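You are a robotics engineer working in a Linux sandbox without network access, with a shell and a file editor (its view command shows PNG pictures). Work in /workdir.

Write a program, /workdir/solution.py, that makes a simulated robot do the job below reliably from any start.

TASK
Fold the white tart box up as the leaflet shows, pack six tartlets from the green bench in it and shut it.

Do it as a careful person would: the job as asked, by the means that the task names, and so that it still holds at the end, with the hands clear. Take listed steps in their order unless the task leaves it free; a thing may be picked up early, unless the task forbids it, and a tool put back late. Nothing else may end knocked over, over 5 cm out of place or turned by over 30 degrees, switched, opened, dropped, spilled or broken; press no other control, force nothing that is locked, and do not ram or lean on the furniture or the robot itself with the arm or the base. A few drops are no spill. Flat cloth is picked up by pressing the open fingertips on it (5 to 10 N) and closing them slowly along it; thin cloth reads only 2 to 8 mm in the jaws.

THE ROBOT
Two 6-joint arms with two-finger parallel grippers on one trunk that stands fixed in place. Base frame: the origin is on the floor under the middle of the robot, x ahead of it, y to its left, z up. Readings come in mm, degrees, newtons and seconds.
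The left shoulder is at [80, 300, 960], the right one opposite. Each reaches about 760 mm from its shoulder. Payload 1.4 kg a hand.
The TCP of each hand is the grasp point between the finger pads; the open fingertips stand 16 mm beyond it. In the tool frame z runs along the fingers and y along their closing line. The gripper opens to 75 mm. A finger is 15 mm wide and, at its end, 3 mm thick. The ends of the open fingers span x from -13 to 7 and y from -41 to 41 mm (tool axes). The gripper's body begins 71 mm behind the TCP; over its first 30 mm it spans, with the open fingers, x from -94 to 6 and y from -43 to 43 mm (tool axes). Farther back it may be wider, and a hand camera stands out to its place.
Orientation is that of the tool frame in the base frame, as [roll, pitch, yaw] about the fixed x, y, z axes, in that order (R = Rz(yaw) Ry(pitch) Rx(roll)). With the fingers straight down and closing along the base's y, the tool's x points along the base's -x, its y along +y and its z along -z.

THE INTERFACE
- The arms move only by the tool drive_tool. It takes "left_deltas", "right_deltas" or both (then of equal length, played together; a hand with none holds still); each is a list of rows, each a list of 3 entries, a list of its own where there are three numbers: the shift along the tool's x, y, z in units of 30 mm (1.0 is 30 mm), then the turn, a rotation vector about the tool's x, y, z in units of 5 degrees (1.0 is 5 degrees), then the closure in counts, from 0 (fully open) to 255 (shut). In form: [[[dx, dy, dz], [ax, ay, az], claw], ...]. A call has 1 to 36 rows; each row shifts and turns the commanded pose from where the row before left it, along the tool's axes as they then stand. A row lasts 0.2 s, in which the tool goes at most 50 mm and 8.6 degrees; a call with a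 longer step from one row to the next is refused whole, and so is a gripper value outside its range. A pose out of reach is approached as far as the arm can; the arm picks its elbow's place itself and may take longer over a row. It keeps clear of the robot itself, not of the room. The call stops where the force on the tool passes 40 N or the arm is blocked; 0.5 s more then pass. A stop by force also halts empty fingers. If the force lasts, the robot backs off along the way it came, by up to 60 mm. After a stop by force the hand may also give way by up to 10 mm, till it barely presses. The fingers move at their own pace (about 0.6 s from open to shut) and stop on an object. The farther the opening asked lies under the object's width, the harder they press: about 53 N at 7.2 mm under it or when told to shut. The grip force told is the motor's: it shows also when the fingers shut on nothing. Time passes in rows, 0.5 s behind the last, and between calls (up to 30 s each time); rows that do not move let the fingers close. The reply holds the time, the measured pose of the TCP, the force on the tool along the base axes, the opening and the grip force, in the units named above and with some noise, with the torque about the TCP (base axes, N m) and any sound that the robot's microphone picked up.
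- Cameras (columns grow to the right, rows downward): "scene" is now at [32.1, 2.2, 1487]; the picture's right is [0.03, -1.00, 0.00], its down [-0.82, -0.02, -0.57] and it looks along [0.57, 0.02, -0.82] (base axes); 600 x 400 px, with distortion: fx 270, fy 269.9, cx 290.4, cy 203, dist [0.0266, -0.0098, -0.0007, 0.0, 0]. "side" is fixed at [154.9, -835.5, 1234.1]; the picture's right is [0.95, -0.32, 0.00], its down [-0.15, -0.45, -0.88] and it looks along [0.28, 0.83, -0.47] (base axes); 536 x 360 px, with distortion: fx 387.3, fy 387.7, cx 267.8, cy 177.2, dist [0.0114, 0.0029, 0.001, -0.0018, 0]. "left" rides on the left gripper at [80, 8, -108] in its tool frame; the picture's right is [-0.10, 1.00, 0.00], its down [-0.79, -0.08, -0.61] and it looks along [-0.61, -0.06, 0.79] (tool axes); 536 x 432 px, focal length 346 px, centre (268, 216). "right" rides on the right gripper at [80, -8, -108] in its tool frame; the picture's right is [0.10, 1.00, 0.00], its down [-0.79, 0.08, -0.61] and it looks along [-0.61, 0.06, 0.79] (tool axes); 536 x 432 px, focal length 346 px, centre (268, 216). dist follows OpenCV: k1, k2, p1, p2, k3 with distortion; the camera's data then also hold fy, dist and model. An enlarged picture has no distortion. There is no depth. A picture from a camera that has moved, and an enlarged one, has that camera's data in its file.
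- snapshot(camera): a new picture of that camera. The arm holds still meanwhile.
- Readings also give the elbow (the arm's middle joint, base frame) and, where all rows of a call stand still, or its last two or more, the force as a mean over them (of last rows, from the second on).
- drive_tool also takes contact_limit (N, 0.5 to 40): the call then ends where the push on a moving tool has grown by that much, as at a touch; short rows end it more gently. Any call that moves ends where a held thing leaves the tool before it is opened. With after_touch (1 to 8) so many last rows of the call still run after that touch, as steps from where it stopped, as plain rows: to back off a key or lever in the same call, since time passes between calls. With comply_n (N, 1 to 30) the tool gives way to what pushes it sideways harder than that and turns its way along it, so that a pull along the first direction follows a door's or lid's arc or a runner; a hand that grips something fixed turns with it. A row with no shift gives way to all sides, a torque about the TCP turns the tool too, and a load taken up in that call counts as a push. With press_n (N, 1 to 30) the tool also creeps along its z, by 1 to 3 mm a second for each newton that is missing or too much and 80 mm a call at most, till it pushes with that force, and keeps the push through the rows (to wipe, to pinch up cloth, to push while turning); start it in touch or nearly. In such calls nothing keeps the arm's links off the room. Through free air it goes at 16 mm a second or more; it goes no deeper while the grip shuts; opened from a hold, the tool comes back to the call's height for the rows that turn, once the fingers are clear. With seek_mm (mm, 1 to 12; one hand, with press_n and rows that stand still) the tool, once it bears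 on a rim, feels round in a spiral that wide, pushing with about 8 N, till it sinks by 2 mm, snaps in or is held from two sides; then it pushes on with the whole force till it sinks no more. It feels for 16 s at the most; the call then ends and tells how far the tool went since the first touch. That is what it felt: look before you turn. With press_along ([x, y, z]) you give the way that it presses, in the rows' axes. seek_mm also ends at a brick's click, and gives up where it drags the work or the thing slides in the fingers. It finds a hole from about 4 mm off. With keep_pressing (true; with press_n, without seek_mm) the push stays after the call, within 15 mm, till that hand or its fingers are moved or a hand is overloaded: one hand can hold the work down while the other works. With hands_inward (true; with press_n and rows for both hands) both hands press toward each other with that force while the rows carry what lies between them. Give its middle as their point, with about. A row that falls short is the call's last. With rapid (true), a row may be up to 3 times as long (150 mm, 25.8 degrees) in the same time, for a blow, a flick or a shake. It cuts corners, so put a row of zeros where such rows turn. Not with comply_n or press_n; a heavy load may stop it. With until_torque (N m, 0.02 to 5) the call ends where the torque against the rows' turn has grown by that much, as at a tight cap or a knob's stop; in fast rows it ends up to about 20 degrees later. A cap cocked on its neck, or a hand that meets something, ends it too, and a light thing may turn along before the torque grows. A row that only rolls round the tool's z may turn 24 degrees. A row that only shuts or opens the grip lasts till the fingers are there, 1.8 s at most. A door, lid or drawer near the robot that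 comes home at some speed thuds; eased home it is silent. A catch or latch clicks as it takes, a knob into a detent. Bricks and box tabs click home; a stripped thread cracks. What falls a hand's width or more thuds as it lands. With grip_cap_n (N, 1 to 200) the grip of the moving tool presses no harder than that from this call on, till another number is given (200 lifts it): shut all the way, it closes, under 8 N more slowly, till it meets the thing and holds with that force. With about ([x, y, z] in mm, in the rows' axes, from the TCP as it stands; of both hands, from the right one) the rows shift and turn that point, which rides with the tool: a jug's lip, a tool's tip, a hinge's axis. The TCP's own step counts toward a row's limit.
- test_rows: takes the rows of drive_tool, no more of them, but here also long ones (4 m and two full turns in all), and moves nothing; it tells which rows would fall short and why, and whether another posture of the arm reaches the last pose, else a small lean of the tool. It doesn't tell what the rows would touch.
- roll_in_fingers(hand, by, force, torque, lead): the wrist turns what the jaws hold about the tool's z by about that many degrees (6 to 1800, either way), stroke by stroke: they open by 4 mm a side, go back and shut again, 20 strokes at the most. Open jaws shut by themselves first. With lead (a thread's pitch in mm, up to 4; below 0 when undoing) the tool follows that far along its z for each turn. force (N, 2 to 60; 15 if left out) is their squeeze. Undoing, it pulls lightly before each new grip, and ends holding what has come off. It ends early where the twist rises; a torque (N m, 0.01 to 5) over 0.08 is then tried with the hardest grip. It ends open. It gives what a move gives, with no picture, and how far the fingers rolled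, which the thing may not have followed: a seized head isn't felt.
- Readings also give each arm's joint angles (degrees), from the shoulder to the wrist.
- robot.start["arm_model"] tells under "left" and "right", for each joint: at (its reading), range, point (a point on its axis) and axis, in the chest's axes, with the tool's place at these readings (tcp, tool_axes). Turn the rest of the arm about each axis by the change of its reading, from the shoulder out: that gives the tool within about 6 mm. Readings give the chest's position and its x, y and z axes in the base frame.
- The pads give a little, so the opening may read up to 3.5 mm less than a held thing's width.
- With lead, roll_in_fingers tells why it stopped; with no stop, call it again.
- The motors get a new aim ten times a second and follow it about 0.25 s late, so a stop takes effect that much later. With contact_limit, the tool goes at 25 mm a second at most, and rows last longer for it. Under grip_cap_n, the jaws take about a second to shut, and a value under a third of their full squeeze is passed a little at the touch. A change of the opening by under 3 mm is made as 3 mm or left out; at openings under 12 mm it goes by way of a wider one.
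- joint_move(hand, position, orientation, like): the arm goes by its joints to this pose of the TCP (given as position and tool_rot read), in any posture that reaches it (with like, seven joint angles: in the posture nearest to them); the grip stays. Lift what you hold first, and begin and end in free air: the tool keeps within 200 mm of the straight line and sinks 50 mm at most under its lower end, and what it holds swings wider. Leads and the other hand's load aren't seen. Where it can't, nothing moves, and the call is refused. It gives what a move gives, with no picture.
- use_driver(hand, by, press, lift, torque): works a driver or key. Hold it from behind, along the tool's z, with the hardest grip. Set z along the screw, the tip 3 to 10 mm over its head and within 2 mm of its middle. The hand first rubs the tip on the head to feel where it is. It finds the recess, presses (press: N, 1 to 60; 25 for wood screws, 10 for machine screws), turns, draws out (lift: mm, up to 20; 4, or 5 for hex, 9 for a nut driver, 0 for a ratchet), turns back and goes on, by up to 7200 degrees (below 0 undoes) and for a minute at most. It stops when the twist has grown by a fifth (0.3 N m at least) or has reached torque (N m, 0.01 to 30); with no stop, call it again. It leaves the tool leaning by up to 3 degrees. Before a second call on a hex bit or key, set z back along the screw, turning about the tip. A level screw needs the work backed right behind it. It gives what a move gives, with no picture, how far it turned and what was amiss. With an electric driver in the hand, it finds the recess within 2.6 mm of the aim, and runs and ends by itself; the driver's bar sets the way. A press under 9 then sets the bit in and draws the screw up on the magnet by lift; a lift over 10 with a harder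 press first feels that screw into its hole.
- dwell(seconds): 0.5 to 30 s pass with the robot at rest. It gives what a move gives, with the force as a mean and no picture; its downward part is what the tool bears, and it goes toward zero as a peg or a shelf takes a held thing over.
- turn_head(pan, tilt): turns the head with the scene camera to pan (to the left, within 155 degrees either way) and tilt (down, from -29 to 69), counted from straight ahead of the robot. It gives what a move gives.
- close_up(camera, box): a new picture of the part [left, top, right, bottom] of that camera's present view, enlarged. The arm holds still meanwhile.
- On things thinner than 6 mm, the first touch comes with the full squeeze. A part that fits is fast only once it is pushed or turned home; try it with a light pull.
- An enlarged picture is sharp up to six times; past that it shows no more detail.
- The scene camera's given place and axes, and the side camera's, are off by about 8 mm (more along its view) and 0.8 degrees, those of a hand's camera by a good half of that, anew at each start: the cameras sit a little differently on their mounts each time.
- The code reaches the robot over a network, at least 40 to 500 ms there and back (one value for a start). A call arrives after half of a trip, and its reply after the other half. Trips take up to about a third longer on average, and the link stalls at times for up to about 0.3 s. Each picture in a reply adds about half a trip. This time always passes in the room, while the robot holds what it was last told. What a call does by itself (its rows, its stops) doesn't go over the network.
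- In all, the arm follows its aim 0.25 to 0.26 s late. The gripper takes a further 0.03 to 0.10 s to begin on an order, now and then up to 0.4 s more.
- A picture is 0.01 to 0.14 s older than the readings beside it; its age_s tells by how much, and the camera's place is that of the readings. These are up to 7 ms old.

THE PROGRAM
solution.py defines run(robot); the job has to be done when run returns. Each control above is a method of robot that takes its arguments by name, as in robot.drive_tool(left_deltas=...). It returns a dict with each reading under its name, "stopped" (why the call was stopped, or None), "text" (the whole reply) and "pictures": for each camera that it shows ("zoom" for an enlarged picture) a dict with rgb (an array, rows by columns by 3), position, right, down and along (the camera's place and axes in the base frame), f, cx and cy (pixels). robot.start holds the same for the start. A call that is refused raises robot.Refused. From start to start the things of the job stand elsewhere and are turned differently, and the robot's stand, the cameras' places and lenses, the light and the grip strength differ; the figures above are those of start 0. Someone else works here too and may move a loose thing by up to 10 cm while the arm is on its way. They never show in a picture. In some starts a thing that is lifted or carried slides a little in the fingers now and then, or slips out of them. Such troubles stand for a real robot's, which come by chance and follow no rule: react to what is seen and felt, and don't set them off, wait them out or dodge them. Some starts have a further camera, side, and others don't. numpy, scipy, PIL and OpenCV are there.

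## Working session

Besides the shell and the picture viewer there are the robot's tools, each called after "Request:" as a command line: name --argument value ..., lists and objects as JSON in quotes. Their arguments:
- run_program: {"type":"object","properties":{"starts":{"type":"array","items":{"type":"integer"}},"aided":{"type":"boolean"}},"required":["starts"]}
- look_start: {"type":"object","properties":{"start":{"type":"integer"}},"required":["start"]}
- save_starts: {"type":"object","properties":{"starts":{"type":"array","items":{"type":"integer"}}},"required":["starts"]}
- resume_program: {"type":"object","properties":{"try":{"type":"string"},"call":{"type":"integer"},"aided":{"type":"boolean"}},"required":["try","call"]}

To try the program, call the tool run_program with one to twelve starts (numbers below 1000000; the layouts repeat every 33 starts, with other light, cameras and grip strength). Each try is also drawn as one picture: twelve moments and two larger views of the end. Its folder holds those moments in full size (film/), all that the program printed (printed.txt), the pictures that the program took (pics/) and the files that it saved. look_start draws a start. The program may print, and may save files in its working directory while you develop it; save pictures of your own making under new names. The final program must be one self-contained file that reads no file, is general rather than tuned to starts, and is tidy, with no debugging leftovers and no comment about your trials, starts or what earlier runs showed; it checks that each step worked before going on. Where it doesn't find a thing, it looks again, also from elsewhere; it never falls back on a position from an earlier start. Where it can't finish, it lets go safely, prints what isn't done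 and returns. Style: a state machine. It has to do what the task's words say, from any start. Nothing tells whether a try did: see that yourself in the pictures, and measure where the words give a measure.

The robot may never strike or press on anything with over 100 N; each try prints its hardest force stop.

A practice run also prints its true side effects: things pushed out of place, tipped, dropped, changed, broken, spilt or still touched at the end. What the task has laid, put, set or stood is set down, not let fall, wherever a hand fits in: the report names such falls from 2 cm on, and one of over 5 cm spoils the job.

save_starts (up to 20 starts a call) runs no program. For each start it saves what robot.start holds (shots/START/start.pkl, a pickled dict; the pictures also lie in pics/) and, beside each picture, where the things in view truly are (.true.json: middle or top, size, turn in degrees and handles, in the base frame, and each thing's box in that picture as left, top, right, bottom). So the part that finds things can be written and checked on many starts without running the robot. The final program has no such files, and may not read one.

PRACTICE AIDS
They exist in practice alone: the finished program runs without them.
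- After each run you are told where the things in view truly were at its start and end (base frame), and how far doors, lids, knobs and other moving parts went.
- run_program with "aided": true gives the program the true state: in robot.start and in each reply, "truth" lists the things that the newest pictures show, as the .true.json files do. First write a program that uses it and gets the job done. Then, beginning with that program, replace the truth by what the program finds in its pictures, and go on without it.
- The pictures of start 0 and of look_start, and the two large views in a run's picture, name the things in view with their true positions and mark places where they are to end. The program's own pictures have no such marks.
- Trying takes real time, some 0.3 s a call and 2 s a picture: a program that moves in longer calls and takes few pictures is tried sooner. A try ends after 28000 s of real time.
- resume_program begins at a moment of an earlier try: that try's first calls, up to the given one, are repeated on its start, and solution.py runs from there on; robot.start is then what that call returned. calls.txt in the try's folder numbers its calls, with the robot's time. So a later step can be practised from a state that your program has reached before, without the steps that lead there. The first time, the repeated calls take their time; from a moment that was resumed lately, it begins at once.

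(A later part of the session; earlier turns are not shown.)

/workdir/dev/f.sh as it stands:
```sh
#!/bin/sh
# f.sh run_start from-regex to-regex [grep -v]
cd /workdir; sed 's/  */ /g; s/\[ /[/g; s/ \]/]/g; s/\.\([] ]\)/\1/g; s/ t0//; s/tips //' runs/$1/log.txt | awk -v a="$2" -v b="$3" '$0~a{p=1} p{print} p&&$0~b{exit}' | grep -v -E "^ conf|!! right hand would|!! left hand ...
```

Request:
run_program --starts '[33,44,40,3,4,5,6,9,10,12,13,35]' --aided true

```text
start 33: the program ran to its end; ended at 406 s after 237 calls; force stops 0; side effects: tart box inner is still touched; picture: runs/105_start33/film.png
truly, at the start (base frame, mm): white tart box middle [441.0, -94.0, 751.0], turned 165.0 degrees; tartlet middle [388.0, 171.0, 760.0], turned -89.0 degrees; white tart box inside top [441.0, -96.0, 753.0], turned 165.0 degrees; tartlet middle [389.0, 295.0, 760.0], turned -41.0 degrees; tartlet middle [580.0, 150.0, 760.0], turned 87.0 degrees; tartlet middle [463.0, 152.0, 760.0], turned -25.0 degrees; tartlet middle [619.0, 256.0, 760.0], turned 123.0 degrees; tartlet middle [482.0, 294.0, 760.0], turned 22.0 degrees; white tart box right side middle [317.0, -60.0, 751.0], turned to 0.0 degrees (shut 90.0, open 0.0); white tart box right front ear middle [345.0, 41.0, 751.0], turned to -0.0 degrees (shut 90.0, open 0.0); white tart box right back ear middle [290.0, -160.0, 751.0], turned to 0.0 degrees (shut 90.0, open 0.0); white tart box front wall middle [468.0, 6.0, 751.0], turned to -0.0 degrees (shut 90.0, open 0.0); white tart box back wall middle [414.0, -194.0, 751.0], turned to -0.0 degrees (shut 90.0, open 0.0); white tart box wall top middle [476.0, 33.0, 751.0], turned to -0.0 degrees (shut 90.0, open 0.0); white tart box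 right lid wing middle [273.0, -261.0, 751.0], turned to 0.0 degrees (shut 90.0, open 0.0); white tart box inner wall middle [483.0, 59.0, 751.0], turned to -0.0 degrees (shut 90.0, open 0.0)
truly, at the end (base frame, mm): white tart box middle [233.0, -235.0, 80.0], turned 25.0 degrees; tartlet middle [388.0, 171.0, 760.0], turned -89.0 degrees; white tart box inside top [234.0, -236.0, 79.0], turned 25.0 degrees; tartlet middle [389.0, 295.0, 760.0], turned -41.0 degrees; tartlet middle [580.0, 150.0, 760.0], turned 87.0 degrees; tartlet middle [463.0, 152.0, 760.0], turned -25.0 degrees; tartlet middle [619.0, 256.0, 760.0], turned 123.0 degrees; tartlet middle [482.0, 294.0, 760.0], turned 22.0 degrees; forked post middle [370.0, -680.0, 793.0], turned -90.0 degrees; forked post middle [370.0, -750.0, 793.0], turned -90.0 degrees; apple ring middle [473.0, -656.0, 760.0], turned -90.0 degrees; apple ring middle [473.0, -744.0, 760.0], turned -90.0 degrees; small blue board middle [517.0, -700.0, 753.0], turned -90.0 degrees; apple ring middle [562.0, -656.0, 760.0], turned -90.0 degrees; blue cooling block middle [325.0, 845.0, 785.0], turned 0.0 degrees
truly, parts that move: white tart box right side turns from 90 (shut) to 0 (open) degrees: 0 at the start, 0 to 136.9 on the way, 87 at the end; white tart box right front ear turns from 90 (shut) to 0 (open) degrees: -0 at the start, -3.4 to -0 on the way, -0.9 at the end; white tart box right back ear turns from 90 (shut) to 0 (open) degrees: 0 at the start, -3.5 to 0 on the way, -1.1 at the end; white tart box front wall turns from 90 (shut) to 0 (open) degrees: -0 at the start, -0 to 0.7 on the way, 0.7 at the end; white tart box back wall turns from 90 (shut) to 0 (open) degrees: -0 at the start, -0 to 0.3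 on the way, -0 at the end; white tart box wall top turns from 90 (shut) to 0 (open) degrees: -0 at the start, -0 to 0.5 on the way, 0.3 at the end; white tart box right lid wing turns from 90 (shut) to 0 (open) degrees: 0 at the start, 0 to 0 on the way, 0 at the end; white tart box inner wall turns from 90 (shut) to 0 (open) degrees: -0 at the start, -0 to 0.3 on the way, 0.2 at the end
Setback in folding the far front ear: the jaws did not close on the far front ear
Setback in folding the far front ear: the box cannot be made out
Setback in folding the far front ear: the box cannot be made out
Setback in folding the far front ear: the box cannot be made out
Setback in folding the far front ear: the box cannot be made out
Setback in folding the far front ear: the box cannot be made out

start 44: the program ran to its end; ended at 1673 s after 983 calls; force stops 0; side effects: none; picture: runs/105_start44/film.png
truly, at the start (base frame, mm): white tart box middle [450.0, -313.0, 751.0], turned -172.0 degrees; tartlet middle [486.0, -63.0, 760.0], turned 9.0 degrees; white tart box inside top [450.0, -315.0, 753.0], turned -172.0 degrees; tartlet middle [562.0, 69.0, 760.0], turned 85.0 degrees; tartlet middle [466.0, 38.0, 760.0], turned 14.0 degrees; tartlet middle [371.0, 61.0, 760.0], turned -33.0 degrees; tartlet middle [584.0, -56.0, 760.0], turned 99.0 degrees; tartlet middle [402.0, -58.0, 760.0], turned -98.0 degrees; white tart box right front ear middle [308.0, -227.0, 751.0], turned to -0.0 degrees (shut 90.0, open 0.0); white tart box right side middle [322.0, -331.0, 751.0], turned to 0.0 degrees (shut 90.0, open 0.0); white tart box front wall middle [435.0, -210.0, 751.0], turned to -0.0 degrees (shut 90.0, open 0.0); white tart box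 wall top middle [432.0, -183.0, 751.0], turned to -0.0 degrees (shut 90.0, open 0.0); white tart box inner wall middle [428.0, -156.0, 751.0], turned to -0.0 degrees (shut 90.0, open 0.0); white tart box right back ear middle [337.0, -433.0, 751.0], turned to 0.0 degrees (shut 90.0, open 0.0); blue cooling block middle [325.0, 645.0, 785.0], turned 0.0 degrees; white tart box back wall middle [464.0, -416.0, 751.0], turned to -0.0 degrees (shut 90.0, open 0.0)
truly, at the end (base frame, mm): white tart box middle [407.0, -143.0, 751.0], turned 176.0 degrees; tartlet middle [354.0, -112.0, 763.0], turned 53.0 degrees; white tart box inside top [406.0, -145.0, 753.0], turned 176.0 degrees; tartlet middle [416.0, -111.0, 763.0], turned 143.0 degrees; tartlet middle [405.0, -176.0, 763.0], turned 175.0 degrees; tartlet middle [467.0, -123.0, 763.0], turned -27.0 degrees; tartlet middle [463.0, -180.0, 763.0], turned -78.0 degrees; tartlet middle [349.0, -169.0, 763.0], turned 10.0 degrees; blue cooling block middle [325.0, 645.0, 785.0], turned 0.0 degrees; white tart box right back ear middle [324.0, -213.0, 776.0], turned to 89.4 degrees (shut 90.0, open 0.0); white tart box back wall middle [400.0, -223.0, 776.0], turned to 87.5 degrees (shut 90.0, open 0.0); white carrier base middle [120.0, 750.0, 805.0], turned 0.0 degrees; green top plate middle [325.0, 795.0, 760.0], turned 0.0 degrees; white tart box left back ear middle [477.0, -225.0, 775.0], turned to 89.5 degrees (shut 90.0, open 0.0); white tart box right lid wing middle [308.0, -140.0, 780.0], turned to 91.8 degrees (shut 90.0, open 0.0); white tart box right side middle [303.0, -135.0, 776.0], turned to 89.4 degrees (shut 90.0, open 0.0)
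truly, parts that move: white tart box right front ear turns from 90 (shut) to 0 (open) degrees: -0 at the start, -11.5 to 149.8 on the way, 89.6 at the end; white tart box right side turns from 90 (shut) to 0 (open) degrees: 0 at the start, 0 to 141.5 on the way, 89.4 at the end; white tart box front wall turns from 90 (shut) to 0 (open) degrees: -0 at the start, -3.7 to 90.6 on the way, 89.5 at the end; white tart box wall top turns from 90 (shut) to 0 (open) degrees: -0 at the start, -0.5 to 83.8 on the way, 79.2 at the end; white tart box inner wall turns from 90 (shut) to 0 (open) degrees: -0 at the start, -0 to 126.3 on the way, 99.8 at the end; white tart box right back ear turns from 90 (shut) to 0 (open) degrees: 0 at the start, -11.7 to 154.6 on the way, 89.4 at the end; white tart box back wall turns from 90 (shut) to 0 (open) degrees: -0 at the start, -0.8 to 90.6 on the way, 87.5 at the end; white tart box right lid wing turns from 90 (shut) to 0 (open) degrees: 0 at the start, 0 to 155.4 on the way, 91.8 at the end
The box is folded, packed and shut.

start 40: the program ran to its end; ended at 1438 s after 854 calls; force stops 0; side effects: none; picture: runs/105_start40/film.png
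truly, at the start (base frame, mm): white tart box middle [451.0, -178.0, 751.0], turned 173.0 degrees; tartlet middle [392.0, 79.0, 760.0], turned -86.0 degrees; white tart box inside top [451.0, -179.0, 753.0], turned 173.0 degrees; tartlet middle [586.0, 162.0, 760.0], turned 109.0 degrees; tartlet middle [479.0, 58.0, 760.0], turned -22.0 degrees; tartlet middle [635.0, 66.0, 760.0], turned 97.0 degrees; tartlet middle [481.0, 143.0, 760.0], turned 34.0 degrees; tartlet middle [392.0, 176.0, 760.0], turned -58.0 degrees; white tart box right side middle [324.0, -161.0, 751.0], turned to 0.0 degrees (shut 90.0, open 0.0); white tart box right front ear middle [337.0, -57.0, 751.0], turned to -0.0 degrees (shut 90.0, open 0.0); white tart box right back ear middle [311.0, -264.0, 751.0], turned to 0.0 degrees (shut 90.0, open 0.0); white tart box front wall middle [464.0, -75.0, 751.0], turned to -0.0 degrees (shut 90.0, open 0.0); white tart box wall top middle [468.0, -47.0, 751.0], turned to -0.0 degrees (shut 90.0, open 0.0); white tart box inner wall middle [472.0, -20.0, 751.0], turned to -0.0 degrees (shut 90.0, open 0.0); white tart box back wall middle [438.0, -280.0, 751.0], turned to -0.0 degrees (shut 90.0, open 0.0); white tart box right lid wing middle [308.0, -366.0, 751.0], turned to 0.0 degrees (shut 90.0, open 0.0)
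truly, at the end (base frame, mm): white tart box middle [402.0, -134.0, 751.0], turned 177.0 degrees; tartlet middle [459.0, -168.0, 763.0], turned -85.0 degrees; white tart box inside top [402.0, -136.0, 753.0], turned 177.0 degrees; tartlet middle [347.0, -102.0, 763.0], turned 14.0 degrees; tartlet middle [347.0, -160.0, 763.0], turned -55.0 degrees; tartlet middle [462.0, -114.0, 763.0], turned 55.0 degrees; tartlet middle [415.0, -102.0, 763.0], turned 135.0 degrees; tartlet middle [404.0, -165.0, 763.0], turned 28.0 degrees; blue cooling block middle [325.0, 745.0, 785.0], turned 0.0 degrees; white tart box right back ear middle [322.0, -207.0, 776.0], turned to 89.4 degrees (shut 90.0, open 0.0); forked post middle [370.0, -780.0, 793.0], turned -90.0 degrees; white tart box back wall middle [398.0, -215.0, 776.0], turned to 87.4 degrees (shut 90.0, open 0.0); white tart box right lid wing middle [303.0, -134.0, 782.0], turned to 91.5 degrees (shut 90.0, open 0.0); white tart box left back ear middle [474.0, -214.0, 775.0], turned to 89.5 degrees (shut 90.0, open 0.0); white tart box right side middle [298.0, -129.0, 776.0], turned to 89.8 degrees (shut 90.0, open 0.0); white tart box lid middle [401.0, -142.0, 801.0], turned to 92.4 degrees (shut 90.0, open 0.0)
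truly, parts that move: white tart box right side turns from 90 (shut) to 0 (open) degrees: 0 at the start, 0 to 131.8 on the way, 89.8 at the end; white tart box right front ear turns from 90 (shut) to 0 (open) degrees: -0 at the start, -0.3 to 148.2 on the way, 89.6 at the end; white tart box right back ear turns from 90 (shut) to 0 (open) degrees: 0 at the start, 0 to 155.1 on the way, 89.4 at the end; white tart box front wall turns from 90 (shut) to 0 (open) degrees: -0 at the start, -1.7 to 91.1 on the way, 89.5 at the end; white tart box wall top turns from 90 (shut) to 0 (open) degrees: -0 at the start, -0.8 to 82.6 on the way, 78.2 at the end; white tart box inner wall turns from 90 (shut) to 0 (open) degrees: -0 at the start, -0 to 126.6 on the way, 100.8 at the end; white tart box back wall turns from 90 (shut) to 0 (open) degrees: -0 at the start, -1 to 90.6 on the way, 87.4 at the end; white tart box right lid wing turns from 90 (shut) to 0 (open) degrees: 0 at the start, 0 to 154.6 on the way, 91.5 at the end
The box is folded, packed and shut.

start 3: the program ran to its end; ended at 1645 s after 941 calls; force stops 0; side effects: none; picture: runs/105_start3/film.png
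truly, at the start (base frame, mm): white tart box middle [481.0, -333.0, 751.0], turned 166.0 degrees; tartlet middle [402.0, -39.0, 760.0], turned -19.0 degrees; white tart box inside top [480.0, -335.0, 753.0], turned 166.0 degrees; tartlet middle [615.0, -25.0, 760.0], turned 70.0 degrees; tartlet middle [506.0, 59.0, 760.0], turned 91.0 degrees; tartlet middle [404.0, 90.0, 760.0], turned 53.0 degrees; tartlet middle [543.0, -107.0, 760.0], turned -107.0 degrees; tartlet middle [478.0, -26.0, 760.0], turned -9.0 degrees; white tart box right front ear middle [381.0, -201.0, 751.0], turned to -0.0 degrees (shut 90.0, open 0.0); white tart box right side middle [356.0, -303.0, 751.0], turned to 0.0 degrees (shut 90.0, open 0.0); white tart box front wall middle [505.0, -232.0, 751.0], turned to -0.0 degrees (shut 90.0, open 0.0); white tart box wall top middle [512.0, -205.0, 751.0], turned to -0.0 degrees (shut 90.0, open 0.0); white tart box inner wall middle [518.0, -179.0, 751.0], turned to -0.0 degrees (shut 90.0, open 0.0); white tart box right back ear middle [332.0, -403.0, 751.0], turned to 0.0 degrees (shut 90.0, open 0.0); white tart box back wall middle [456.0, -434.0, 751.0], turned to -0.0 degrees (shut 90.0, open 0.0); white tart box left front ear middle [630.0, -262.0, 751.0], turned to -0.0 degrees (shut 90.0, open 0.0)
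truly, at the end (base frame, mm): white tart box middle [404.0, -153.0, 751.0], turned 175.0 degrees; tartlet middle [344.0, -178.0, 763.0], turned -70.0 degrees; white tart box inside top [404.0, -155.0, 753.0], turned 175.0 degrees; tartlet middle [402.0, -186.0, 763.0], turned -98.0 degrees; tartlet middle [408.0, -127.0, 763.0], turned -63.0 degrees; tartlet middle [458.0, -191.0, 763.0], turned 1.0 degrees; tartlet middle [350.0, -122.0, 763.0], turned 134.0 degrees; tartlet middle [467.0, -136.0, 763.0], turned -83.0 degrees; blue cooling block middle [325.0, 645.0, 785.0], turned 0.0 degrees; white tart box right back ear middle [321.0, -223.0, 776.0], turned to 89.4 degrees (shut 90.0, open 0.0); white tart box back wall middle [397.0, -233.0, 776.0], turned to 87.5 degrees (shut 90.0, open 0.0); white carrier base middle [120.0, 750.0, 805.0], turned 0.0 degrees; green top plate middle [325.0, 795.0, 760.0], turned 0.0 degrees; white tart box left back ear middle [473.0, -235.0, 775.0], turned to 89.5 degrees (shut 90.0, open 0.0); white tart box right lid wing middle [305.0, -149.0, 781.0], turned to 91.3 degrees (shut 90.0, open 0.0); white tart box right side middle [300.0, -145.0, 776.0], turned to 89.3 degrees (shut 90.0, open 0.0)
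truly, parts that move: white tart box right front ear turns from 90 (shut) to 0 (open) degrees: -0 at the start, -3.7 to 149.7 on the way, 89.6 at the end; white tart box right side turns from 90 (shut) to 0 (open) degrees: 0 at the start, 0 to 137.1 on the way, 89.3 at the end; white tart box front wall turns from 90 (shut) to 0 (open) degrees: -0 at the start, -3.4 to 90.6 on the way, 89.5 at the end; white tart box wall top turns from 90 (shut) to 0 (open) degrees: -0 at the start, -0.6 to 85.6 on the way, 79 at the end; white tart box inner wall turns from 90 (shut) to 0 (open) degrees: -0 at the start, -0 to 127.5 on the way, 100 at the end; white tart box right back ear turns from 90 (shut) to 0 (open) degrees: 0 at the start, -3.8 to 153.6 on the way, 89.4 at the end; white tart box back wall turns from 90 (shut) to 0 (open) degrees: -0 at the start, -0.7 to 90.6 on the way, 87.5 at the end; white tart box left front ear turns from 90 (shut) to 0 (open) degrees: -0 at the start, -30.6 to 136.7 on the way, 89.6 at the end
The box is folded, packed and shut.

start 4: the program ran to its end; ended at 1485 s after 864 calls; force stops 0; side effects: none; picture: runs/105_start4/film.png
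truly, at the start (base frame, mm): white tart box middle [515.0, -202.0, 751.0], turned 163.0 degrees; tartlet middle [428.0, 64.0, 760.0], turned -86.0 degrees; white tart box inside top [514.0, -204.0, 753.0], turned 163.0 degrees; tartlet middle [449.0, 178.0, 760.0], turned -37.0 degrees; tartlet middle [541.0, 63.0, 760.0], turned 5.0 degrees; tartlet middle [539.0, 182.0, 760.0], turned 37.0 degrees; tartlet middle [635.0, 71.0, 760.0], turned 66.0 degrees; tartlet middle [719.0, 111.0, 760.0], turned 80.0 degrees; white tart box right side middle [392.0, -165.0, 751.0], turned to 0.0 degrees (shut 90.0, open 0.0); white tart box right back ear middle [362.0, -264.0, 751.0], turned to 0.0 degrees (shut 90.0, open 0.0); white tart box right front ear middle [422.0, -65.0, 751.0], turned to -0.0 degrees (shut 90.0, open 0.0); white tart box back wall middle [485.0, -302.0, 751.0], turned to -0.0 degrees (shut 90.0, open 0.0); white tart box right lid wing middle [342.0, -365.0, 751.0], turned to 0.0 degrees (shut 90.0, open 0.0); white tart box front wall middle [545.0, -103.0, 751.0], turned to -0.0 degrees (shut 90.0, open 0.0); white tart box wall top middle [553.0, -76.0, 751.0], turned to -0.0 degrees (shut 90.0, open 0.0); white tart box inner wall middle [561.0, -50.0, 751.0], turned to -0.0 degrees (shut 90.0, open 0.0)
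truly, at the end (base frame, mm): white tart box middle [440.0, -144.0, 751.0], turned 177.0 degrees; tartlet middle [491.0, -177.0, 763.0], turned -134.0 degrees; white tart box inside top [440.0, -145.0, 753.0], turned 177.0 degrees; tartlet middle [389.0, -112.0, 763.0], turned -69.0 degrees; tartlet middle [383.0, -168.0, 763.0], turned -44.0 degrees; tartlet middle [498.0, -123.0, 763.0], turned 58.0 degrees; tartlet middle [439.0, -174.0, 763.0], turned 3.0 degrees; tartlet middle [719.0, 111.0, 760.0], turned 80.0 degrees; white tart box lid flap middle [426.0, -384.0, 879.0], turned to 67.3 degrees (shut 90.0, open 0.0); white tart box right lid wing middle [331.0, -312.0, 836.0], turned to 91.7 degrees (shut 90.0, open 0.0); white tart box lid middle [429.0, -326.0, 819.0], turned to -0.4 degrees (shut 90.0, open 0.0); blue cooling block middle [375.0, 745.0, 785.0], turned 0.0 degrees; white tart box right back ear middle [359.0, -215.0, 776.0], turned to 89.5 degrees (shut 90.0, open 0.0); white tart box left lid wing middle [528.0, -324.0, 836.0], turned to 92.9 degrees (shut 90.0, open 0.0); white tart box back wall middle [434.0, -243.0, 765.0], turned to 33.5 degrees (shut 90.0, open 0.0); white tart box right side middle [336.0, -138.0, 776.0], turned to 90.0 degrees (shut 90.0, open 0.0)
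truly, parts that move: white tart box right side turns from 90 (shut) to 0 (open) degrees: 0 at the start, 0 to 133.4 on the way, 90 at the end; white tart box right back ear turns from 90 (shut) to 0 (open) degrees: 0 at the start, -0.2 to 155 on the way, 89.5 at the end; white tart box right front ear turns from 90 (shut) to 0 (open) degrees: -0 at the start, -0.4 to 149.1 on the way, 89.6 at the end; white tart box back wall turns from 90 (shut) to 0 (open) degrees: -0 at the start, -1 to 87.5 on the way, 33.5 at the end; white tart box right lid wing turns from 90 (shut) to 0 (open) degrees: 0 at the start, 0 to 153.5 on the way, 91.7 at the end; white tart box front wall turns from 90 (shut) to 0 (open) degrees: -0 at the start, -4.7 to 90.6 on the way, 89.5 at the end; white tart box wall top turns from 90 (shut) to 0 (open) degrees: -0 at the start, -0.3 to 86.9 on the way, 80.2 at the end; white tart box inner wall turns from 90 (shut) to 0 (open) degrees: -0 at the start, -0 to 126.3 on the way, 98.9 at the end
Setback in folding the far side: there is no clear way for the hand
Setback in packing the six tartlets: no hand can bring another tartlet to the box
Setback in packing the six tartlets: no hand can bring another tartlet to the box
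Setback in packing the six tartlets: no hand can bring another tartlet to the box
Setback in packing the six tartlets: no hand can bring another tartlet to the box
Setback in packing the six tartlets: no hand can bring another tartlet to the box

start 5: the program ran to its end; ended at 1734 s after 1036 calls; force stops 0; side effects: tartlet broken; picture: runs/105_start5/film.png
truly, at the start (base frame, mm): white tart box middle [403.0, -221.0, 751.0], turned -167.0 degrees; tartlet middle [299.0, 14.0, 760.0], turned -63.0 degrees; white tart box inside top [404.0, -222.0, 753.0], turned -167.0 degrees; tartlet middle [409.0, 150.0, 760.0], turned 35.0 degrees; tartlet middle [420.0, 21.0, 760.0], turned -13.0 degrees; tartlet middle [513.0, 25.0, 760.0], turned 80.0 degrees; tartlet middle [320.0, 112.0, 760.0], turned -67.0 degrees; tartlet middle [596.0, 35.0, 760.0], turned 140.0 degrees; white tart box front wall middle [381.0, -119.0, 751.0], turned to -0.0 degrees (shut 90.0, open 0.0); white tart box wall top middle [374.0, -92.0, 751.0], turned to -0.0 degrees (shut 90.0, open 0.0); white tart box right front ear middle [255.0, -146.0, 751.0], turned to -0.0 degrees (shut 90.0, open 0.0); white tart box right side middle [278.0, -249.0, 751.0], turned to 0.0 degrees (shut 90.0, open 0.0); white tart box inner wall middle [369.0, -65.0, 751.0], turned to -0.0 degrees (shut 90.0, open 0.0); white tart box back wall middle [426.0, -322.0, 751.0], turned to -0.0 degrees (shut 90.0, open 0.0); white tart box left front ear middle [506.0, -90.0, 751.0], turned to -0.0 degrees (shut 90.0, open 0.0); white tart box left side middle [529.0, -192.0, 751.0], turned to 0.0 degrees (shut 90.0, open 0.0)
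truly, at the end (base frame, mm): white tart box middle [408.0, -129.0, 751.0], turned 174.0 degrees; tartlet middle [413.0, -101.0, 763.0], turned 170.0 degrees; white tart box inside top [408.0, -131.0, 753.0], turned 174.0 degrees; tartlet middle [353.0, -96.0, 763.0], turned -101.0 degrees; tartlet middle [461.0, -168.0, 763.0], turned -11.0 degrees; tartlet middle [402.0, -161.0, 763.0], turned -134.0 degrees; tartlet middle [468.0, -110.0, 763.0], turned -49.0 degrees; tartlet middle [350.0, -152.0, 763.0], turned -50.0 degrees; blue cooling block middle [275.0, 695.0, 785.0], turned 0.0 degrees; white tart box right back ear middle [323.0, -197.0, 776.0], turned to 89.4 degrees (shut 90.0, open 0.0); white tart box back wall middle [399.0, -209.0, 776.0], turned to 87.4 degrees (shut 90.0, open 0.0); forked post middle [320.0, -830.0, 793.0], turned -90.0 degrees; white tart box left back ear middle [475.0, -213.0, 775.0], turned to 89.5 degrees (shut 90.0, open 0.0); white tart box right lid wing middle [309.0, -123.0, 781.0], turned to 91.4 degrees (shut 90.0, open 0.0); green top plate middle [275.0, 845.0, 760.0], turned 0.0 degrees; white tart box right side middle [304.0, -118.0, 776.0], turned to 89.3 degrees (shut 90.0, open 0.0)
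truly, parts that move: white tart box front wall turns from 90 (shut) to 0 (open) degrees: -0 at the start, -0.5 to 90.7 on the way, 89.6 at the end; white tart box wall top turns from 90 (shut) to 0 (open) degrees: -0 at the start, -0.8 to 82.8 on the way, 78.1 at the end; white tart box right front ear turns from 90 (shut) to 0 (open) degrees: -0 at the start, -10.7 to 148.6 on the way, 89.6 at the end; white tart box right side turns from 90 (shut) to 0 (open) degrees: 0 at the start, 0 to 141.2 on the way, 89.3 at the end; white tart box inner wall turns from 90 (shut) to 0 (open) degrees: -0 at the start, -0 to 126.7 on the way, 100.8 at the end; white tart box back wall turns from 90 (shut) to 0 (open) degrees: -0 at the start, -1 to 90.6 on the way, 87.4 at the end; white tart box left front ear turns from 90 (shut) to 0 (open) degrees: -0 at the start, -16.6 to 149.7 on the way, 89.6 at the end; white tart box left side turns from 90 (shut) to 0 (open) degrees: 0 at the start, 0 to 143.7 on the way, 91.5 at the end
The box is folded, packed and shut.

start 6: the program ran to its end; ended at 1518 s after 887 calls; force stops 1, the hardest at 40 N; side effects: tartlet broken; picture: runs/105_start6/film.png
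truly, at the start (base frame, mm): white tart box middle [472.0, -89.0, 751.0], turned -171.0 degrees; tartlet middle [462.0, 275.0, 760.0], turned 12.0 degrees; white tart box inside top [472.0, -91.0, 753.0], turned -171.0 degrees; tartlet middle [560.0, 267.0, 760.0], turned 112.0 degrees; tartlet middle [615.0, 168.0, 760.0], turned 75.0 degrees; tartlet middle [357.0, 287.0, 760.0], turned -39.0 degrees; tartlet middle [474.0, 149.0, 760.0], turned -3.0 degrees; tartlet middle [373.0, 141.0, 760.0], turned -82.0 degrees; white tart box right front ear middle [328.0, -6.0, 751.0], turned to -0.0 degrees (shut 90.0, open 0.0); white tart box right side middle [345.0, -110.0, 751.0], turned to 0.0 degrees (shut 90.0, open 0.0); white tart box right back ear middle [362.0, -212.0, 751.0], turned to 0.0 degrees (shut 90.0, open 0.0); white tart box front wall middle [455.0, 13.0, 751.0], turned to -0.0 degrees (shut 90.0, open 0.0); white tart box wall top middle [451.0, 41.0, 751.0], turned to -0.0 degrees (shut 90.0, open 0.0); white tart box inner wall middle [447.0, 68.0, 751.0], turned to -0.0 degrees (shut 90.0, open 0.0); white tart box back wall middle [489.0, -192.0, 751.0], turned to -0.0 degrees (shut 90.0, open 0.0); white tart box right lid wing middle [388.0, -311.0, 751.0], turned to 0.0 degrees (shut 90.0, open 0.0)
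truly, at the end (base frame, mm): white tart box middle [419.0, -144.0, 751.0], turned 176.0 degrees; tartlet middle [472.0, -179.0, 763.0], turned -142.0 degrees; white tart box inside top [419.0, -145.0, 753.0], turned 176.0 degrees; tartlet middle [361.0, -111.0, 763.0], turned 23.0 degrees; tartlet middle [361.0, -162.0, 763.0], turned -134.0 degrees; tartlet middle [478.0, -124.0, 763.0], turned 18.0 degrees; tartlet middle [420.0, -111.0, 763.0], turned -12.0 degrees; tartlet middle [420.0, -174.0, 763.0], turned 29.0 degrees; forked post middle [370.0, -680.0, 793.0], turned -90.0 degrees; forked post middle [370.0, -750.0, 793.0], turned -90.0 degrees; white tart box right back ear middle [337.0, -213.0, 776.0], turned to 89.4 degrees (shut 90.0, open 0.0); apple ring middle [473.0, -656.0, 760.0], turned -90.0 degrees; white tart box back wall middle [413.0, -223.0, 776.0], turned to 87.5 degrees (shut 90.0, open 0.0); white tart box left back ear middle [489.0, -225.0, 775.0], turned to 89.5 degrees (shut 90.0, open 0.0); white tart box right lid wing middle [320.0, -140.0, 780.0], turned to 91.1 degrees (shut 90.0, open 0.0); small blue board middle [517.0, -700.0, 753.0], turned -90.0 degrees
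truly, parts that move: white tart box right front ear turns from 90 (shut) to 0 (open) degrees: -0 at the start, -3 to 148.8 on the way, 89.6 at the end; white tart box right side turns from 90 (shut) to 0 (open) degrees: 0 at the start, 0 to 136.6 on the way, 89.5 at the end; white tart box right back ear turns from 90 (shut) to 0 (open) degrees: 0 at the start, -3.1 to 155.2 on the way, 89.4 at the end; white tart box front wall turns from 90 (shut) to 0 (open) degrees: -0 at the start, -3.1 to 90.8 on the way, 89.6 at the end; white tart box wall top turns from 90 (shut) to 0 (open) degrees: -0 at the start, -0.3 to 82.2 on the way, 77.1 at the end; white tart box inner wall turns from 90 (shut) to 0 (open) degrees: -0 at the start, -0 to 126.4 on the way, 101.9 at the end; white tart box back wall turns from 90 (shut) to 0 (open) degrees: -0 at the start, -0.4 to 90.6 on the way, 87.5 at the end; white tart box right lid wing turns from 90 (shut) to 0 (open) degrees: 0 at the start, -0.1 to 153.7 on the way, 91.1 at the end
Setback in folding the far side: stopped in row 9 (right hand): the force on the tool passed its limit at 40 N (the readings are from after the stop); the commanded pose is now the measured one
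Setback in packing the six tartlets: there is no tartlet between the jaws
The box is folded, packed and shut.

start 9: the program ran to its end; ended at 1754 s after 992 calls; force stops 0; side effects: none; picture: runs/105_start9/film.png
truly, at the start (base frame, mm): white tart box middle [452.0, -283.0, 751.0], turned -173.0 degrees; tartlet middle [382.0, 63.0, 760.0], turned -44.0 degrees; white tart box inside top [452.0, -285.0, 753.0], turned -173.0 degrees; tartlet middle [598.0, -58.0, 760.0], turned 65.0 degrees; tartlet middle [479.0, -25.0, 760.0], turned 4.0 degrees; tartlet middle [388.0, -32.0, 760.0], turned -104.0 degrees; tartlet middle [485.0, 54.0, 760.0], turned 42.0 degrees; tartlet middle [569.0, 34.0, 760.0], turned 137.0 degrees; white tart box right front ear middle [312.0, -194.0, 751.0], turned to -0.0 degrees (shut 90.0, open 0.0); white tart box right side middle [324.0, -298.0, 751.0], turned to 0.0 degrees (shut 90.0, open 0.0); white tart box front wall middle [440.0, -180.0, 751.0], turned to -0.0 degrees (shut 90.0, open 0.0); white tart box right back ear middle [336.0, -401.0, 751.0], turned to 0.0 degrees (shut 90.0, open 0.0); white tart box wall top middle [437.0, -152.0, 751.0], turned to -0.0 degrees (shut 90.0, open 0.0); white tart box inner wall middle [434.0, -125.0, 751.0], turned to -0.0 degrees (shut 90.0, open 0.0); white tart box back wall middle [464.0, -386.0, 751.0], turned to -0.0 degrees (shut 90.0, open 0.0); white tart box right lid wing middle [358.0, -501.0, 751.0], turned to 0.0 degrees (shut 90.0, open 0.0)
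truly, at the end (base frame, mm): white tart box middle [401.0, -143.0, 751.0], turned 172.0 degrees; tartlet middle [344.0, -164.0, 763.0], turned 66.0 degrees; white tart box inside top [401.0, -145.0, 753.0], turned 172.0 degrees; tartlet middle [403.0, -117.0, 763.0], turned 37.0 degrees; tartlet middle [455.0, -183.0, 763.0], turned -10.0 degrees; tartlet middle [346.0, -111.0, 763.0], turned 157.0 degrees; tartlet middle [459.0, -127.0, 763.0], turned 72.0 degrees; tartlet middle [397.0, -175.0, 763.0], turned 37.0 degrees; blue cooling block middle [325.0, 645.0, 785.0], turned 0.0 degrees; white tart box right back ear middle [316.0, -208.0, 776.0], turned to 89.5 degrees (shut 90.0, open 0.0); white carrier base middle [120.0, 750.0, 805.0], turned 0.0 degrees; white tart box back wall middle [391.0, -223.0, 776.0], turned to 87.5 degrees (shut 90.0, open 0.0); green top plate middle [325.0, 795.0, 760.0], turned 0.0 degrees; white tart box left back ear middle [467.0, -228.0, 775.0], turned to 89.5 degrees (shut 90.0, open 0.0); white tart box right lid wing middle [303.0, -134.0, 781.0], turned to 92.0 degrees (shut 90.0, open 0.0); white tart box right side middle [298.0, -130.0, 776.0], turned to 90.3 degrees (shut 90.0, open 0.0)
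truly, parts that move: white tart box right front ear turns from 90 (shut) to 0 (open) degrees: -0 at the start, -4.3 to 149.4 on the way, 89.6 at the end; white tart box right side turns from 90 (shut) to 0 (open) degrees: 0 at the start, 0 to 137.5 on the way, 90.3 at the end; white tart box front wall turns from 90 (shut) to 0 (open) degrees: -0 at the start, -1.1 to 90.6 on the way, 89.5 at the end; white tart box right back ear turns from 90 (shut) to 0 (open) degrees: 0 at the start, -4.4 to 155.1 on the way, 89.5 at the end; white tart box wall top turns from 90 (shut) to 0 (open) degrees: -0 at the start, -0.6 to 84 on the way, 79.1 at the end; white tart box inner wall turns from 90 (shut) to 0 (open) degrees: -0 at the start, -0 to 125.9 on the way, 99.9 at the end; white tart box back wall turns from 90 (shut) to 0 (open) degrees: -0 at the start, -1.2 to 90.6 on the way, 87.5 at the end; white tart box right lid wing turns from 90 (shut) to 0 (open) degrees: 0 at the start, 0 to 155.3 on the way, 92 at the end
The box is folded, packed and shut.

start 10: the program ran to its end; ended at 1515 s after 883 calls; force stops 1, the hardest at 40 N; side effects: none; picture: runs/105_start10/film.png
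truly, at the start (base frame, mm): white tart box middle [375.0, -112.0, 751.0], turned -169.0 degrees; tartlet middle [541.0, 260.0, 760.0], turned 131.0 degrees; white tart box inside top [376.0, -114.0, 753.0], turned -169.0 degrees; tartlet middle [318.0, 173.0, 760.0], turned -93.0 degrees; tartlet middle [553.0, 175.0, 760.0], turned 94.0 degrees; tartlet middle [387.0, 250.0, 760.0], turned 16.0 degrees; tartlet middle [390.0, 175.0, 760.0], turned -10.0 degrees; tartlet middle [304.0, 290.0, 760.0], turned -63.0 degrees; white tart box right front ear middle [230.0, -33.0, 751.0], turned to -0.0 degrees (shut 90.0, open 0.0); white tart box front wall middle [356.0, -10.0, 751.0], turned to -0.0 degrees (shut 90.0, open 0.0); white tart box wall top middle [351.0, 17.0, 751.0], turned to -0.0 degrees (shut 90.0, open 0.0); white tart box inner wall middle [346.0, 44.0, 751.0], turned to -0.0 degrees (shut 90.0, open 0.0); white tart box right side middle [249.0, -136.0, 751.0], turned to 0.0 degrees (shut 90.0, open 0.0); white tart box left front ear middle [482.0, 15.0, 751.0], turned to -0.0 degrees (shut 90.0, open 0.0); white tart box right back ear middle [269.0, -237.0, 751.0], turned to 0.0 degrees (shut 90.0, open 0.0); white tart box back wall middle [395.0, -214.0, 751.0], turned to -0.0 degrees (shut 90.0, open 0.0)
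truly, at the end (base frame, mm): white tart box middle [412.0, -134.0, 751.0], turned 175.0 degrees; tartlet middle [469.0, -112.0, 763.0], turned -121.0 degrees; white tart box inside top [412.0, -136.0, 753.0], turned 175.0 degrees; tartlet middle [357.0, -102.0, 763.0], turned -5.0 degrees; tartlet middle [353.0, -155.0, 763.0], turned -121.0 degrees; tartlet middle [464.0, -171.0, 763.0], turned -46.0 degrees; tartlet middle [415.0, -104.0, 763.0], turned 148.0 degrees; tartlet middle [410.0, -165.0, 763.0], turned -11.0 degrees; forked post middle [270.0, -680.0, 793.0], turned -90.0 degrees; apple ring middle [373.0, -656.0, 760.0], turned -90.0 degrees; forked post middle [270.0, -750.0, 793.0], turned -90.0 degrees; apple ring middle [462.0, -656.0, 760.0], turned -90.0 degrees; small blue board middle [417.0, -700.0, 753.0], turned -90.0 degrees; white tart box right back ear middle [329.0, -203.0, 776.0], turned to 89.4 degrees (shut 90.0, open 0.0); apple ring middle [373.0, -744.0, 760.0], turned -90.0 degrees; white tart box back wall middle [405.0, -214.0, 776.0], turned to 87.7 degrees (shut 90.0, open 0.0)
truly, parts that move: white tart box right front ear turns from 90 (shut) to 0 (open) degrees: -0 at the start, -11.9 to 149.3 on the way, 89.6 at the end; white tart box front wall turns from 90 (shut) to 0 (open) degrees: -0 at the start, -0.4 to 91.1 on the way, 89.6 at the end; white tart box wall top turns from 90 (shut) to 0 (open) degrees: -0 at the start, -0.6 to 80.8 on the way, 74.8 at the end; white tart box inner wall turns from 90 (shut) to 0 (open) degrees: -0 at the start, -0 to 124.9 on the way, 104.1 at the end; white tart box right side turns from 90 (shut) to 0 (open) degrees: 0 at the start, 0 to 141.8 on the way, 89.4 at the end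; white tart box left front ear turns from 90 (shut) to 0 (open) degrees: -0 at the start, -16.6 to 148.9 on the way, 89.6 at the end; white tart box right back ear turns from 90 (shut) to 0 (open) degrees: 0 at the start, -12.2 to 154.8 on the way, 89.4 at the end; white tart box back wall turns from 90 (shut) to 0 (open) degrees: -0 at the start, -1 to 90.6 on the way, 87.7 at the end
Setback in folding the near side: stopped in row 1 (right hand): the force on the tool passed its limit at 40 N (the readings are from after the stop); the commanded pose is now the measured one
The box is folded, packed and shut.

start 12: the program ran to its end; ended at 1786 s after 923 calls; force stops 0; side effects: none; picture: runs/105_start12/film.png
truly, at the start (base frame, mm): white tart box middle [403.0, -213.0, 751.0], turned -173.0 degrees; tartlet middle [432.0, 67.0, 760.0], turned -5.0 degrees; white tart box inside top [404.0, -214.0, 753.0], turned -173.0 degrees; tartlet middle [360.0, 149.0, 760.0], turned -22.0 degrees; tartlet middle [605.0, 158.0, 760.0], turned 108.0 degrees; tartlet middle [358.0, 46.0, 760.0], turned -66.0 degrees; tartlet middle [440.0, 155.0, 760.0], turned 30.0 degrees; tartlet middle [531.0, 3.0, 760.0], turned 43.0 degrees; white tart box right front ear middle [262.0, -125.0, 751.0], turned to -0.0 degrees (shut 90.0, open 0.0); white tart box right side middle [276.0, -229.0, 751.0], turned to 0.0 degrees (shut 90.0, open 0.0); white tart box front wall middle [390.0, -110.0, 751.0], turned to -0.0 degrees (shut 90.0, open 0.0); white tart box wall top middle [386.0, -82.0, 751.0], turned to -0.0 degrees (shut 90.0, open 0.0); white tart box inner wall middle [383.0, -55.0, 751.0], turned to -0.0 degrees (shut 90.0, open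 0.0); white tart box right back ear middle [289.0, -332.0, 751.0], turned to 0.0 degrees (shut 90.0, open 0.0); white tart box back wall middle [417.0, -316.0, 751.0], turned to -0.0 degrees (shut 90.0, open 0.0); white tart box left front ear middle [517.0, -92.0, 751.0], turned to -0.0 degrees (shut 90.0, open 0.0)
truly, at the end (base frame, mm): white tart box middle [413.0, -140.0, 751.0], turned 177.0 degrees; tartlet middle [421.0, -108.0, 763.0], turned 87.0 degrees; white tart box inside top [413.0, -142.0, 753.0], turned 177.0 degrees; tartlet middle [359.0, -111.0, 763.0], turned -163.0 degrees; tartlet middle [469.0, -177.0, 763.0], turned -19.0 degrees; tartlet middle [471.0, -119.0, 763.0], turned -176.0 degrees; tartlet middle [353.0, -165.0, 763.0], turned -46.0 degrees; tartlet middle [411.0, -175.0, 763.0], turned 17.0 degrees; blue cooling block middle [275.0, 745.0, 785.0], turned 0.0 degrees; white tart box right back ear middle [332.0, -212.0, 776.0], turned to 89.4 degrees (shut 90.0, open 0.0); forked post middle [320.0, -780.0, 793.0], turned -90.0 degrees; white tart box back wall middle [408.0, -220.0, 776.0], turned to 87.4 degrees (shut 90.0, open 0.0); apple ring middle [423.0, -756.0, 760.0], turned -90.0 degrees; white tart box right lid wing middle [314.0, -139.0, 781.0], turned to 91.8 degrees (shut 90.0, open 0.0); white tart box left back ear middle [485.0, -221.0, 776.0], turned to 89.5 degrees (shut 90.0, open 0.0); white tart box right side middle [309.0, -134.0, 776.0], turned to 89.2 degrees (shut 90.0, open 0.0)
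truly, parts that move: white tart box right front ear turns from 90 (shut) to 0 (open) degrees: -0 at the start, -4.6 to 149.6 on the way, 89.6 at the end; white tart box right side turns from 90 (shut) to 0 (open) degrees: 0 at the start, 0 to 137.7 on the way, 89.2 at the end; white tart box front wall turns from 90 (shut) to 0 (open) degrees: -0 at the start, -1.6 to 90.6 on the way, 89.5 at the end; white tart box wall top turns from 90 (shut) to 0 (open) degrees: -0 at the start, -0.4 to 84.8 on the way, 79.9 at the end; white tart box inner wall turns from 90 (shut) to 0 (open) degrees: -0 at the start, -0 to 126.3 on the way, 99.1 at the end; white tart box right back ear turns from 90 (shut) to 0 (open) degrees: 0 at the start, -4.8 to 154.2 on the way, 89.4 at the end; white tart box back wall turns from 90 (shut) to 0 (open) degrees: -0 at the start, -1.2 to 90.6 on the way, 87.4 at the end; white tart box left front ear turns from 90 (shut) to 0 (open) degrees: -0 at the start, -28.1 to 146.5 on the way, 89.6 at the end
Setback in folding the near side: the jaws did not close on the near side
Setback in locking the front wall: a row fell short
The box is folded, packed and shut.

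start 13: the program ran to its end; ended at 2103 s after 955 calls; force stops 0; side effects: none; picture: runs/105_start13/film.png
truly, at the start (base frame, mm): white tart box middle [480.0, -104.0, 751.0], turned 168.0 degrees; tartlet middle [590.0, 126.0, 760.0], turned 77.0 degrees; white tart box inside top [479.0, -105.0, 753.0], turned 168.0 degrees; tartlet middle [697.0, 173.0, 760.0], turned 84.0 degrees; tartlet middle [487.0, 215.0, 760.0], turned 31.0 degrees; tartlet middle [401.0, 248.0, 760.0], turned -76.0 degrees; tartlet middle [341.0, 103.0, 760.0], turned -89.0 degrees; tartlet middle [490.0, 125.0, 760.0], turned -10.0 degrees; white tart box right side middle [354.0, -76.0, 751.0], turned to 0.0 degrees (shut 90.0, open 0.0); white tart box right back ear middle [332.0, -177.0, 751.0], turned to 0.0 degrees (shut 90.0, open 0.0); white tart box right front ear middle [377.0, 27.0, 751.0], turned to -0.0 degrees (shut 90.0, open 0.0); white tart box inner wall middle [514.0, 52.0, 751.0], turned to -0.0 degrees (shut 90.0, open 0.0); white tart box wall top middle [508.0, 25.0, 751.0], turned to -0.0 degrees (shut 90.0, open 0.0); white tart box right lid wing middle [320.0, -279.0, 751.0], turned to 0.0 degrees (shut 90.0, open 0.0); white tart box front wall middle [502.0, -2.0, 751.0], turned to -0.0 degrees (shut 90.0, open 0.0); white tart box back wall middle [457.0, -205.0, 751.0], turned to -0.0 degrees (shut 90.0, open 0.0)
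truly, at the end (base frame, mm): white tart box middle [416.0, -146.0, 751.0], turned 175.0 degrees; tartlet middle [475.0, -176.0, 763.0], turned -77.0 degrees; white tart box inside top [416.0, -147.0, 753.0], turned 175.0 degrees; tartlet middle [362.0, -111.0, 763.0], turned 16.0 degrees; tartlet middle [357.0, -166.0, 763.0], turned -166.0 degrees; tartlet middle [476.0, -116.0, 763.0], turned 54.0 degrees; tartlet middle [415.0, -111.0, 763.0], turned 104.0 degrees; tartlet middle [418.0, -176.0, 763.0], turned 1.0 degrees; forked post middle [370.0, -730.0, 793.0], turned -90.0 degrees; white tart box right back ear middle [333.0, -215.0, 776.0], turned to 89.4 degrees (shut 90.0, open 0.0); white tart box back wall middle [410.0, -226.0, 776.0], turned to 87.5 degrees (shut 90.0, open 0.0); apple ring middle [473.0, -706.0, 760.0], turned -90.0 degrees; blue cooling block middle [325.0, 795.0, 785.0], turned 0.0 degrees; forked post middle [370.0, -800.0, 793.0], turned -90.0 degrees; white tart box right lid wing middle [317.0, -141.0, 781.0], turned to 89.6 degrees (shut 90.0, open 0.0); white tart box left back ear middle [486.0, -228.0, 775.0], turned to 89.5 degrees (shut 90.0, open 0.0)
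truly, parts that move: white tart box right side turns from 90 (shut) to 0 (open) degrees: 0 at the start, 0 to 137.8 on the way, 89.3 at the end; white tart box right back ear turns from 90 (shut) to 0 (open) degrees: 0 at the start, -4.9 to 154.1 on the way, 89.4 at the end; white tart box right front ear turns from 90 (shut) to 0 (open) degrees: -0 at the start, -4.8 to 150.2 on the way, 89.6 at the end; white tart box inner wall turns from 90 (shut) to 0 (open) degrees: -0 at the start, -0 to 126.8 on the way, 105.9 at the end; white tart box wall top turns from 90 (shut) to 0 (open) degrees: -0 at the start, -0.7 to 85.5 on the way, 72.9 at the end; white tart box right lid wing turns from 90 (shut) to 0 (open) degrees: 0 at the start, 0 to 151.1 on the way, 89.6 at the end; white tart box front wall turns from 90 (shut) to 0 (open) degrees: -0 at the start, -4.3 to 90.6 on the way, 89.7 at the end; white tart box back wall turns from 90 (shut) to 0 (open) degrees: -0 at the start, -1.2 to 90.6 on the way, 87.5 at the end
Setback in folding the wings: there is no clear way for the hand
Setback in folding the wings: no pose of the hand will do for folding the near wing
Setback in folding the wings: no pose of the hand will do for folding the near wing
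The box is folded, packed and shut.

start 35: the program ran to its end; ended at 2256 s after 1030 calls; force stops 0; side effects: none; picture: runs/105_start35/film.png
truly, at the start (base frame, mm): white tart box middle [498.0, -97.0, 751.0], turned 155.0 degrees; tartlet middle [509.0, 169.0, 760.0], turned 8.0 degrees; white tart box inside top [498.0, -98.0, 753.0], turned 155.0 degrees; tartlet middle [633.0, 124.0, 760.0], turned 95.0 degrees; tartlet middle [434.0, 290.0, 760.0], turned -71.0 degrees; tartlet middle [429.0, 132.0, 760.0], turned -114.0 degrees; tartlet middle [674.0, 217.0, 760.0], turned 90.0 degrees; tartlet middle [524.0, 272.0, 760.0], turned 36.0 degrees; white tart box right back ear middle [338.0, -137.0, 751.0], turned to 0.0 degrees (shut 90.0, open 0.0); white tart box right side middle [382.0, -43.0, 751.0], turned to 0.0 degrees (shut 90.0, open 0.0); white tart box right lid wing middle [305.0, -234.0, 751.0], turned to 0.0 degrees (shut 90.0, open 0.0); white tart box right front ear middle [426.0, 52.0, 751.0], turned to -0.0 degrees (shut 90.0, open 0.0); white tart box back wall middle [455.0, -191.0, 751.0], turned to -0.0 degrees (shut 90.0, open 0.0); white tart box lid middle [413.0, -280.0, 751.0], turned to -0.0 degrees (shut 90.0, open 0.0); white tart box front wall middle [542.0, -3.0, 751.0], turned to -0.0 degrees (shut 90.0, open 0.0); white tart box wall top middle [554.0, 23.0, 751.0], turned to -0.0 degrees (shut 90.0, open 0.0)
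truly, at the end (base frame, mm): white tart box middle [440.0, -142.0, 751.0], turned 176.0 degrees; tartlet middle [494.0, -177.0, 763.0], turned -170.0 degrees; white tart box inside top [440.0, -143.0, 753.0], turned 176.0 degrees; tartlet middle [385.0, -110.0, 763.0], turned -78.0 degrees; tartlet middle [499.0, -121.0, 763.0], turned 137.0 degrees; tartlet middle [382.0, -166.0, 763.0], turned 118.0 degrees; tartlet middle [439.0, -175.0, 763.0], turned -28.0 degrees; tartlet middle [442.0, -117.0, 763.0], turned 7.0 degrees; white tart box right back ear middle [358.0, -211.0, 776.0], turned to 89.5 degrees (shut 90.0, open 0.0); white tart box back wall middle [434.0, -221.0, 776.0], turned to 88.3 degrees (shut 90.0, open 0.0); apple ring middle [523.0, -656.0, 760.0], turned -90.0 degrees; white tart box right lid wing middle [342.0, -138.0, 779.0], turned to 92.9 degrees (shut 90.0, open 0.0); white tart box right side middle [337.0, -133.0, 776.0], turned to 90.9 degrees (shut 90.0, open 0.0); white tart box left back ear middle [511.0, -223.0, 776.0], turned to 89.5 degrees (shut 90.0, open 0.0); apple ring middle [523.0, -744.0, 760.0], turned -90.0 degrees; white tart box lid middle [440.0, -148.0, 798.0], turned to 93.7 degrees (shut 90.0, open 0.0)
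truly, parts that move: white tart box right back ear turns from 90 (shut) to 0 (open) degrees: 0 at the start, -4.8 to 153.8 on the way, 89.5 at the end; white tart box right side turns from 90 (shut) to 0 (open) degrees: 0 at the start, 0 to 137.8 on the way, 90.9 at the end; white tart box right lid wing turns from 90 (shut) to 0 (open) degrees: 0 at the start, 0 to 156.2 on the way, 92.9 at the end; white tart box right front ear turns from 90 (shut) to 0 (open) degrees: -0 at the start, -4.7 to 150 on the way, 89.6 at the end; white tart box back wall turns from 90 (shut) to 0 (open) degrees: -0 at the start, -1.1 to 90.6 on the way, 88.3 at the end; white tart box lid turns from 90 (shut) to 0 (open) degrees: -0 at the start, -1.2 to 93.7 on the way, 93.7 at the end; white tart box front wall turns from 90 (shut) to 0 (open) degrees: -0 at the start, -1.2 to 90.7 on the way, 89.6 at the end; white tart box wall top turns from 90 (shut) to 0 (open) degrees: -0 at the start, -0.2 to 82.3 on the way, 76.1 at the end
Setback in locking the front wall: a row fell short
The box is folded, packed and shut.
```

```bash
cd /workdir; W=190 dev/f.sh 105_start33 "folding the near side" "cannot be made" | tail -40
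```

```text
@146 folding the near side t=234/311
prise far side 0.3 (0, 0, -1) 55
 > held r [-103 -1 -2] [-151 -1 -5] err [1 -0 -2] F [-3 -1 25] w 48.3 g 10 box[358 -216] y180 fs=0
 > tilted r [-100 0 -1] [-127 -0 35] err [4 1 -2] F [3 -3 20] w 44.2 g 12 box[358 -216] y180 fs=58
 look164 0.37 [360 -218] 180 e [1 -0 0] fs=24(25)
fold far side 81.9 150 [34 0 0 -1]
 > pinch r [-114 -5 42] err [0 1 7] F [-11 -3 0] w 2.2 g 53 box[351 -222] y180 fs=77
 ~moved [23 3] drive_tool ['with_room:1970', 'raise_side:1453']
 > top r [-69 -3 26] err [-7 1 9] F [-1 -0 6] w 2.6 g 53 box[374 -218] y181 fbe=-15 fs=143 ffe=-14
 look182 0.40 [379 -219] 182 e [2 1 0] fs=85(85) ffe=-1(-1) fbe=1(-1)
@183 folding the far side t=313/404
 > press l [34 -154 -0] err [-0 -1 -0] F [4 -6 16] w 0.0 g 37 box[376 -219] y182 
 look192 0.39 [379 -220] 182 e [1 0 0] 
far front ear -0.9 (12, 86, 1, 0)
 ~moved [-87 -23] drive_tool ['approach:1211', 'reach:958', 'travel:815']
 > pinch r [-100 -209 27] err [0 -0 -4] F [-6 -7 -3] w 0.0 g 36 box[289 -242] y154 t1 
SETBACK the jaws did not close on the far front ear ['fold_front_ear:1515', 'fold_ear:1496', 'check_pinch:1232'] box[289 -242] y154 t1 
 !! heard: thud
 ~moved [-114 12] drive_tool ['recover:2230', 'let_go:1227']
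 ~moved [50 -5] test_rows ['reach:958', 'travel:814', 'passable:715']
 look208 -0.20 [393 -253] 179 e [158 -17 27] ns=80(87)
 look209 -0.20 [381 -227] 179 e [146 8 27] fw=10(1) iw=-11(0) ns=81(87)
 look210 -0.27 [388 -333] 180 e [153 -98 27] ns=80(87)
 look211 -0.20 [392 -352] 180 e [157 -116 27] fw=-10(1) ns=79(87)
 look212 -0.11 [654 -56] 220 e [419 179 -28] ns=80(87)
 look213 -0.12 [683 -54] 222 e [448 181 -27] fw=37(1) iw=26(0) ns=80(87)
SETBACK the box cannot be made out ['observe:2215', 'look:1163'] box[233 -235] y25 t162 
```

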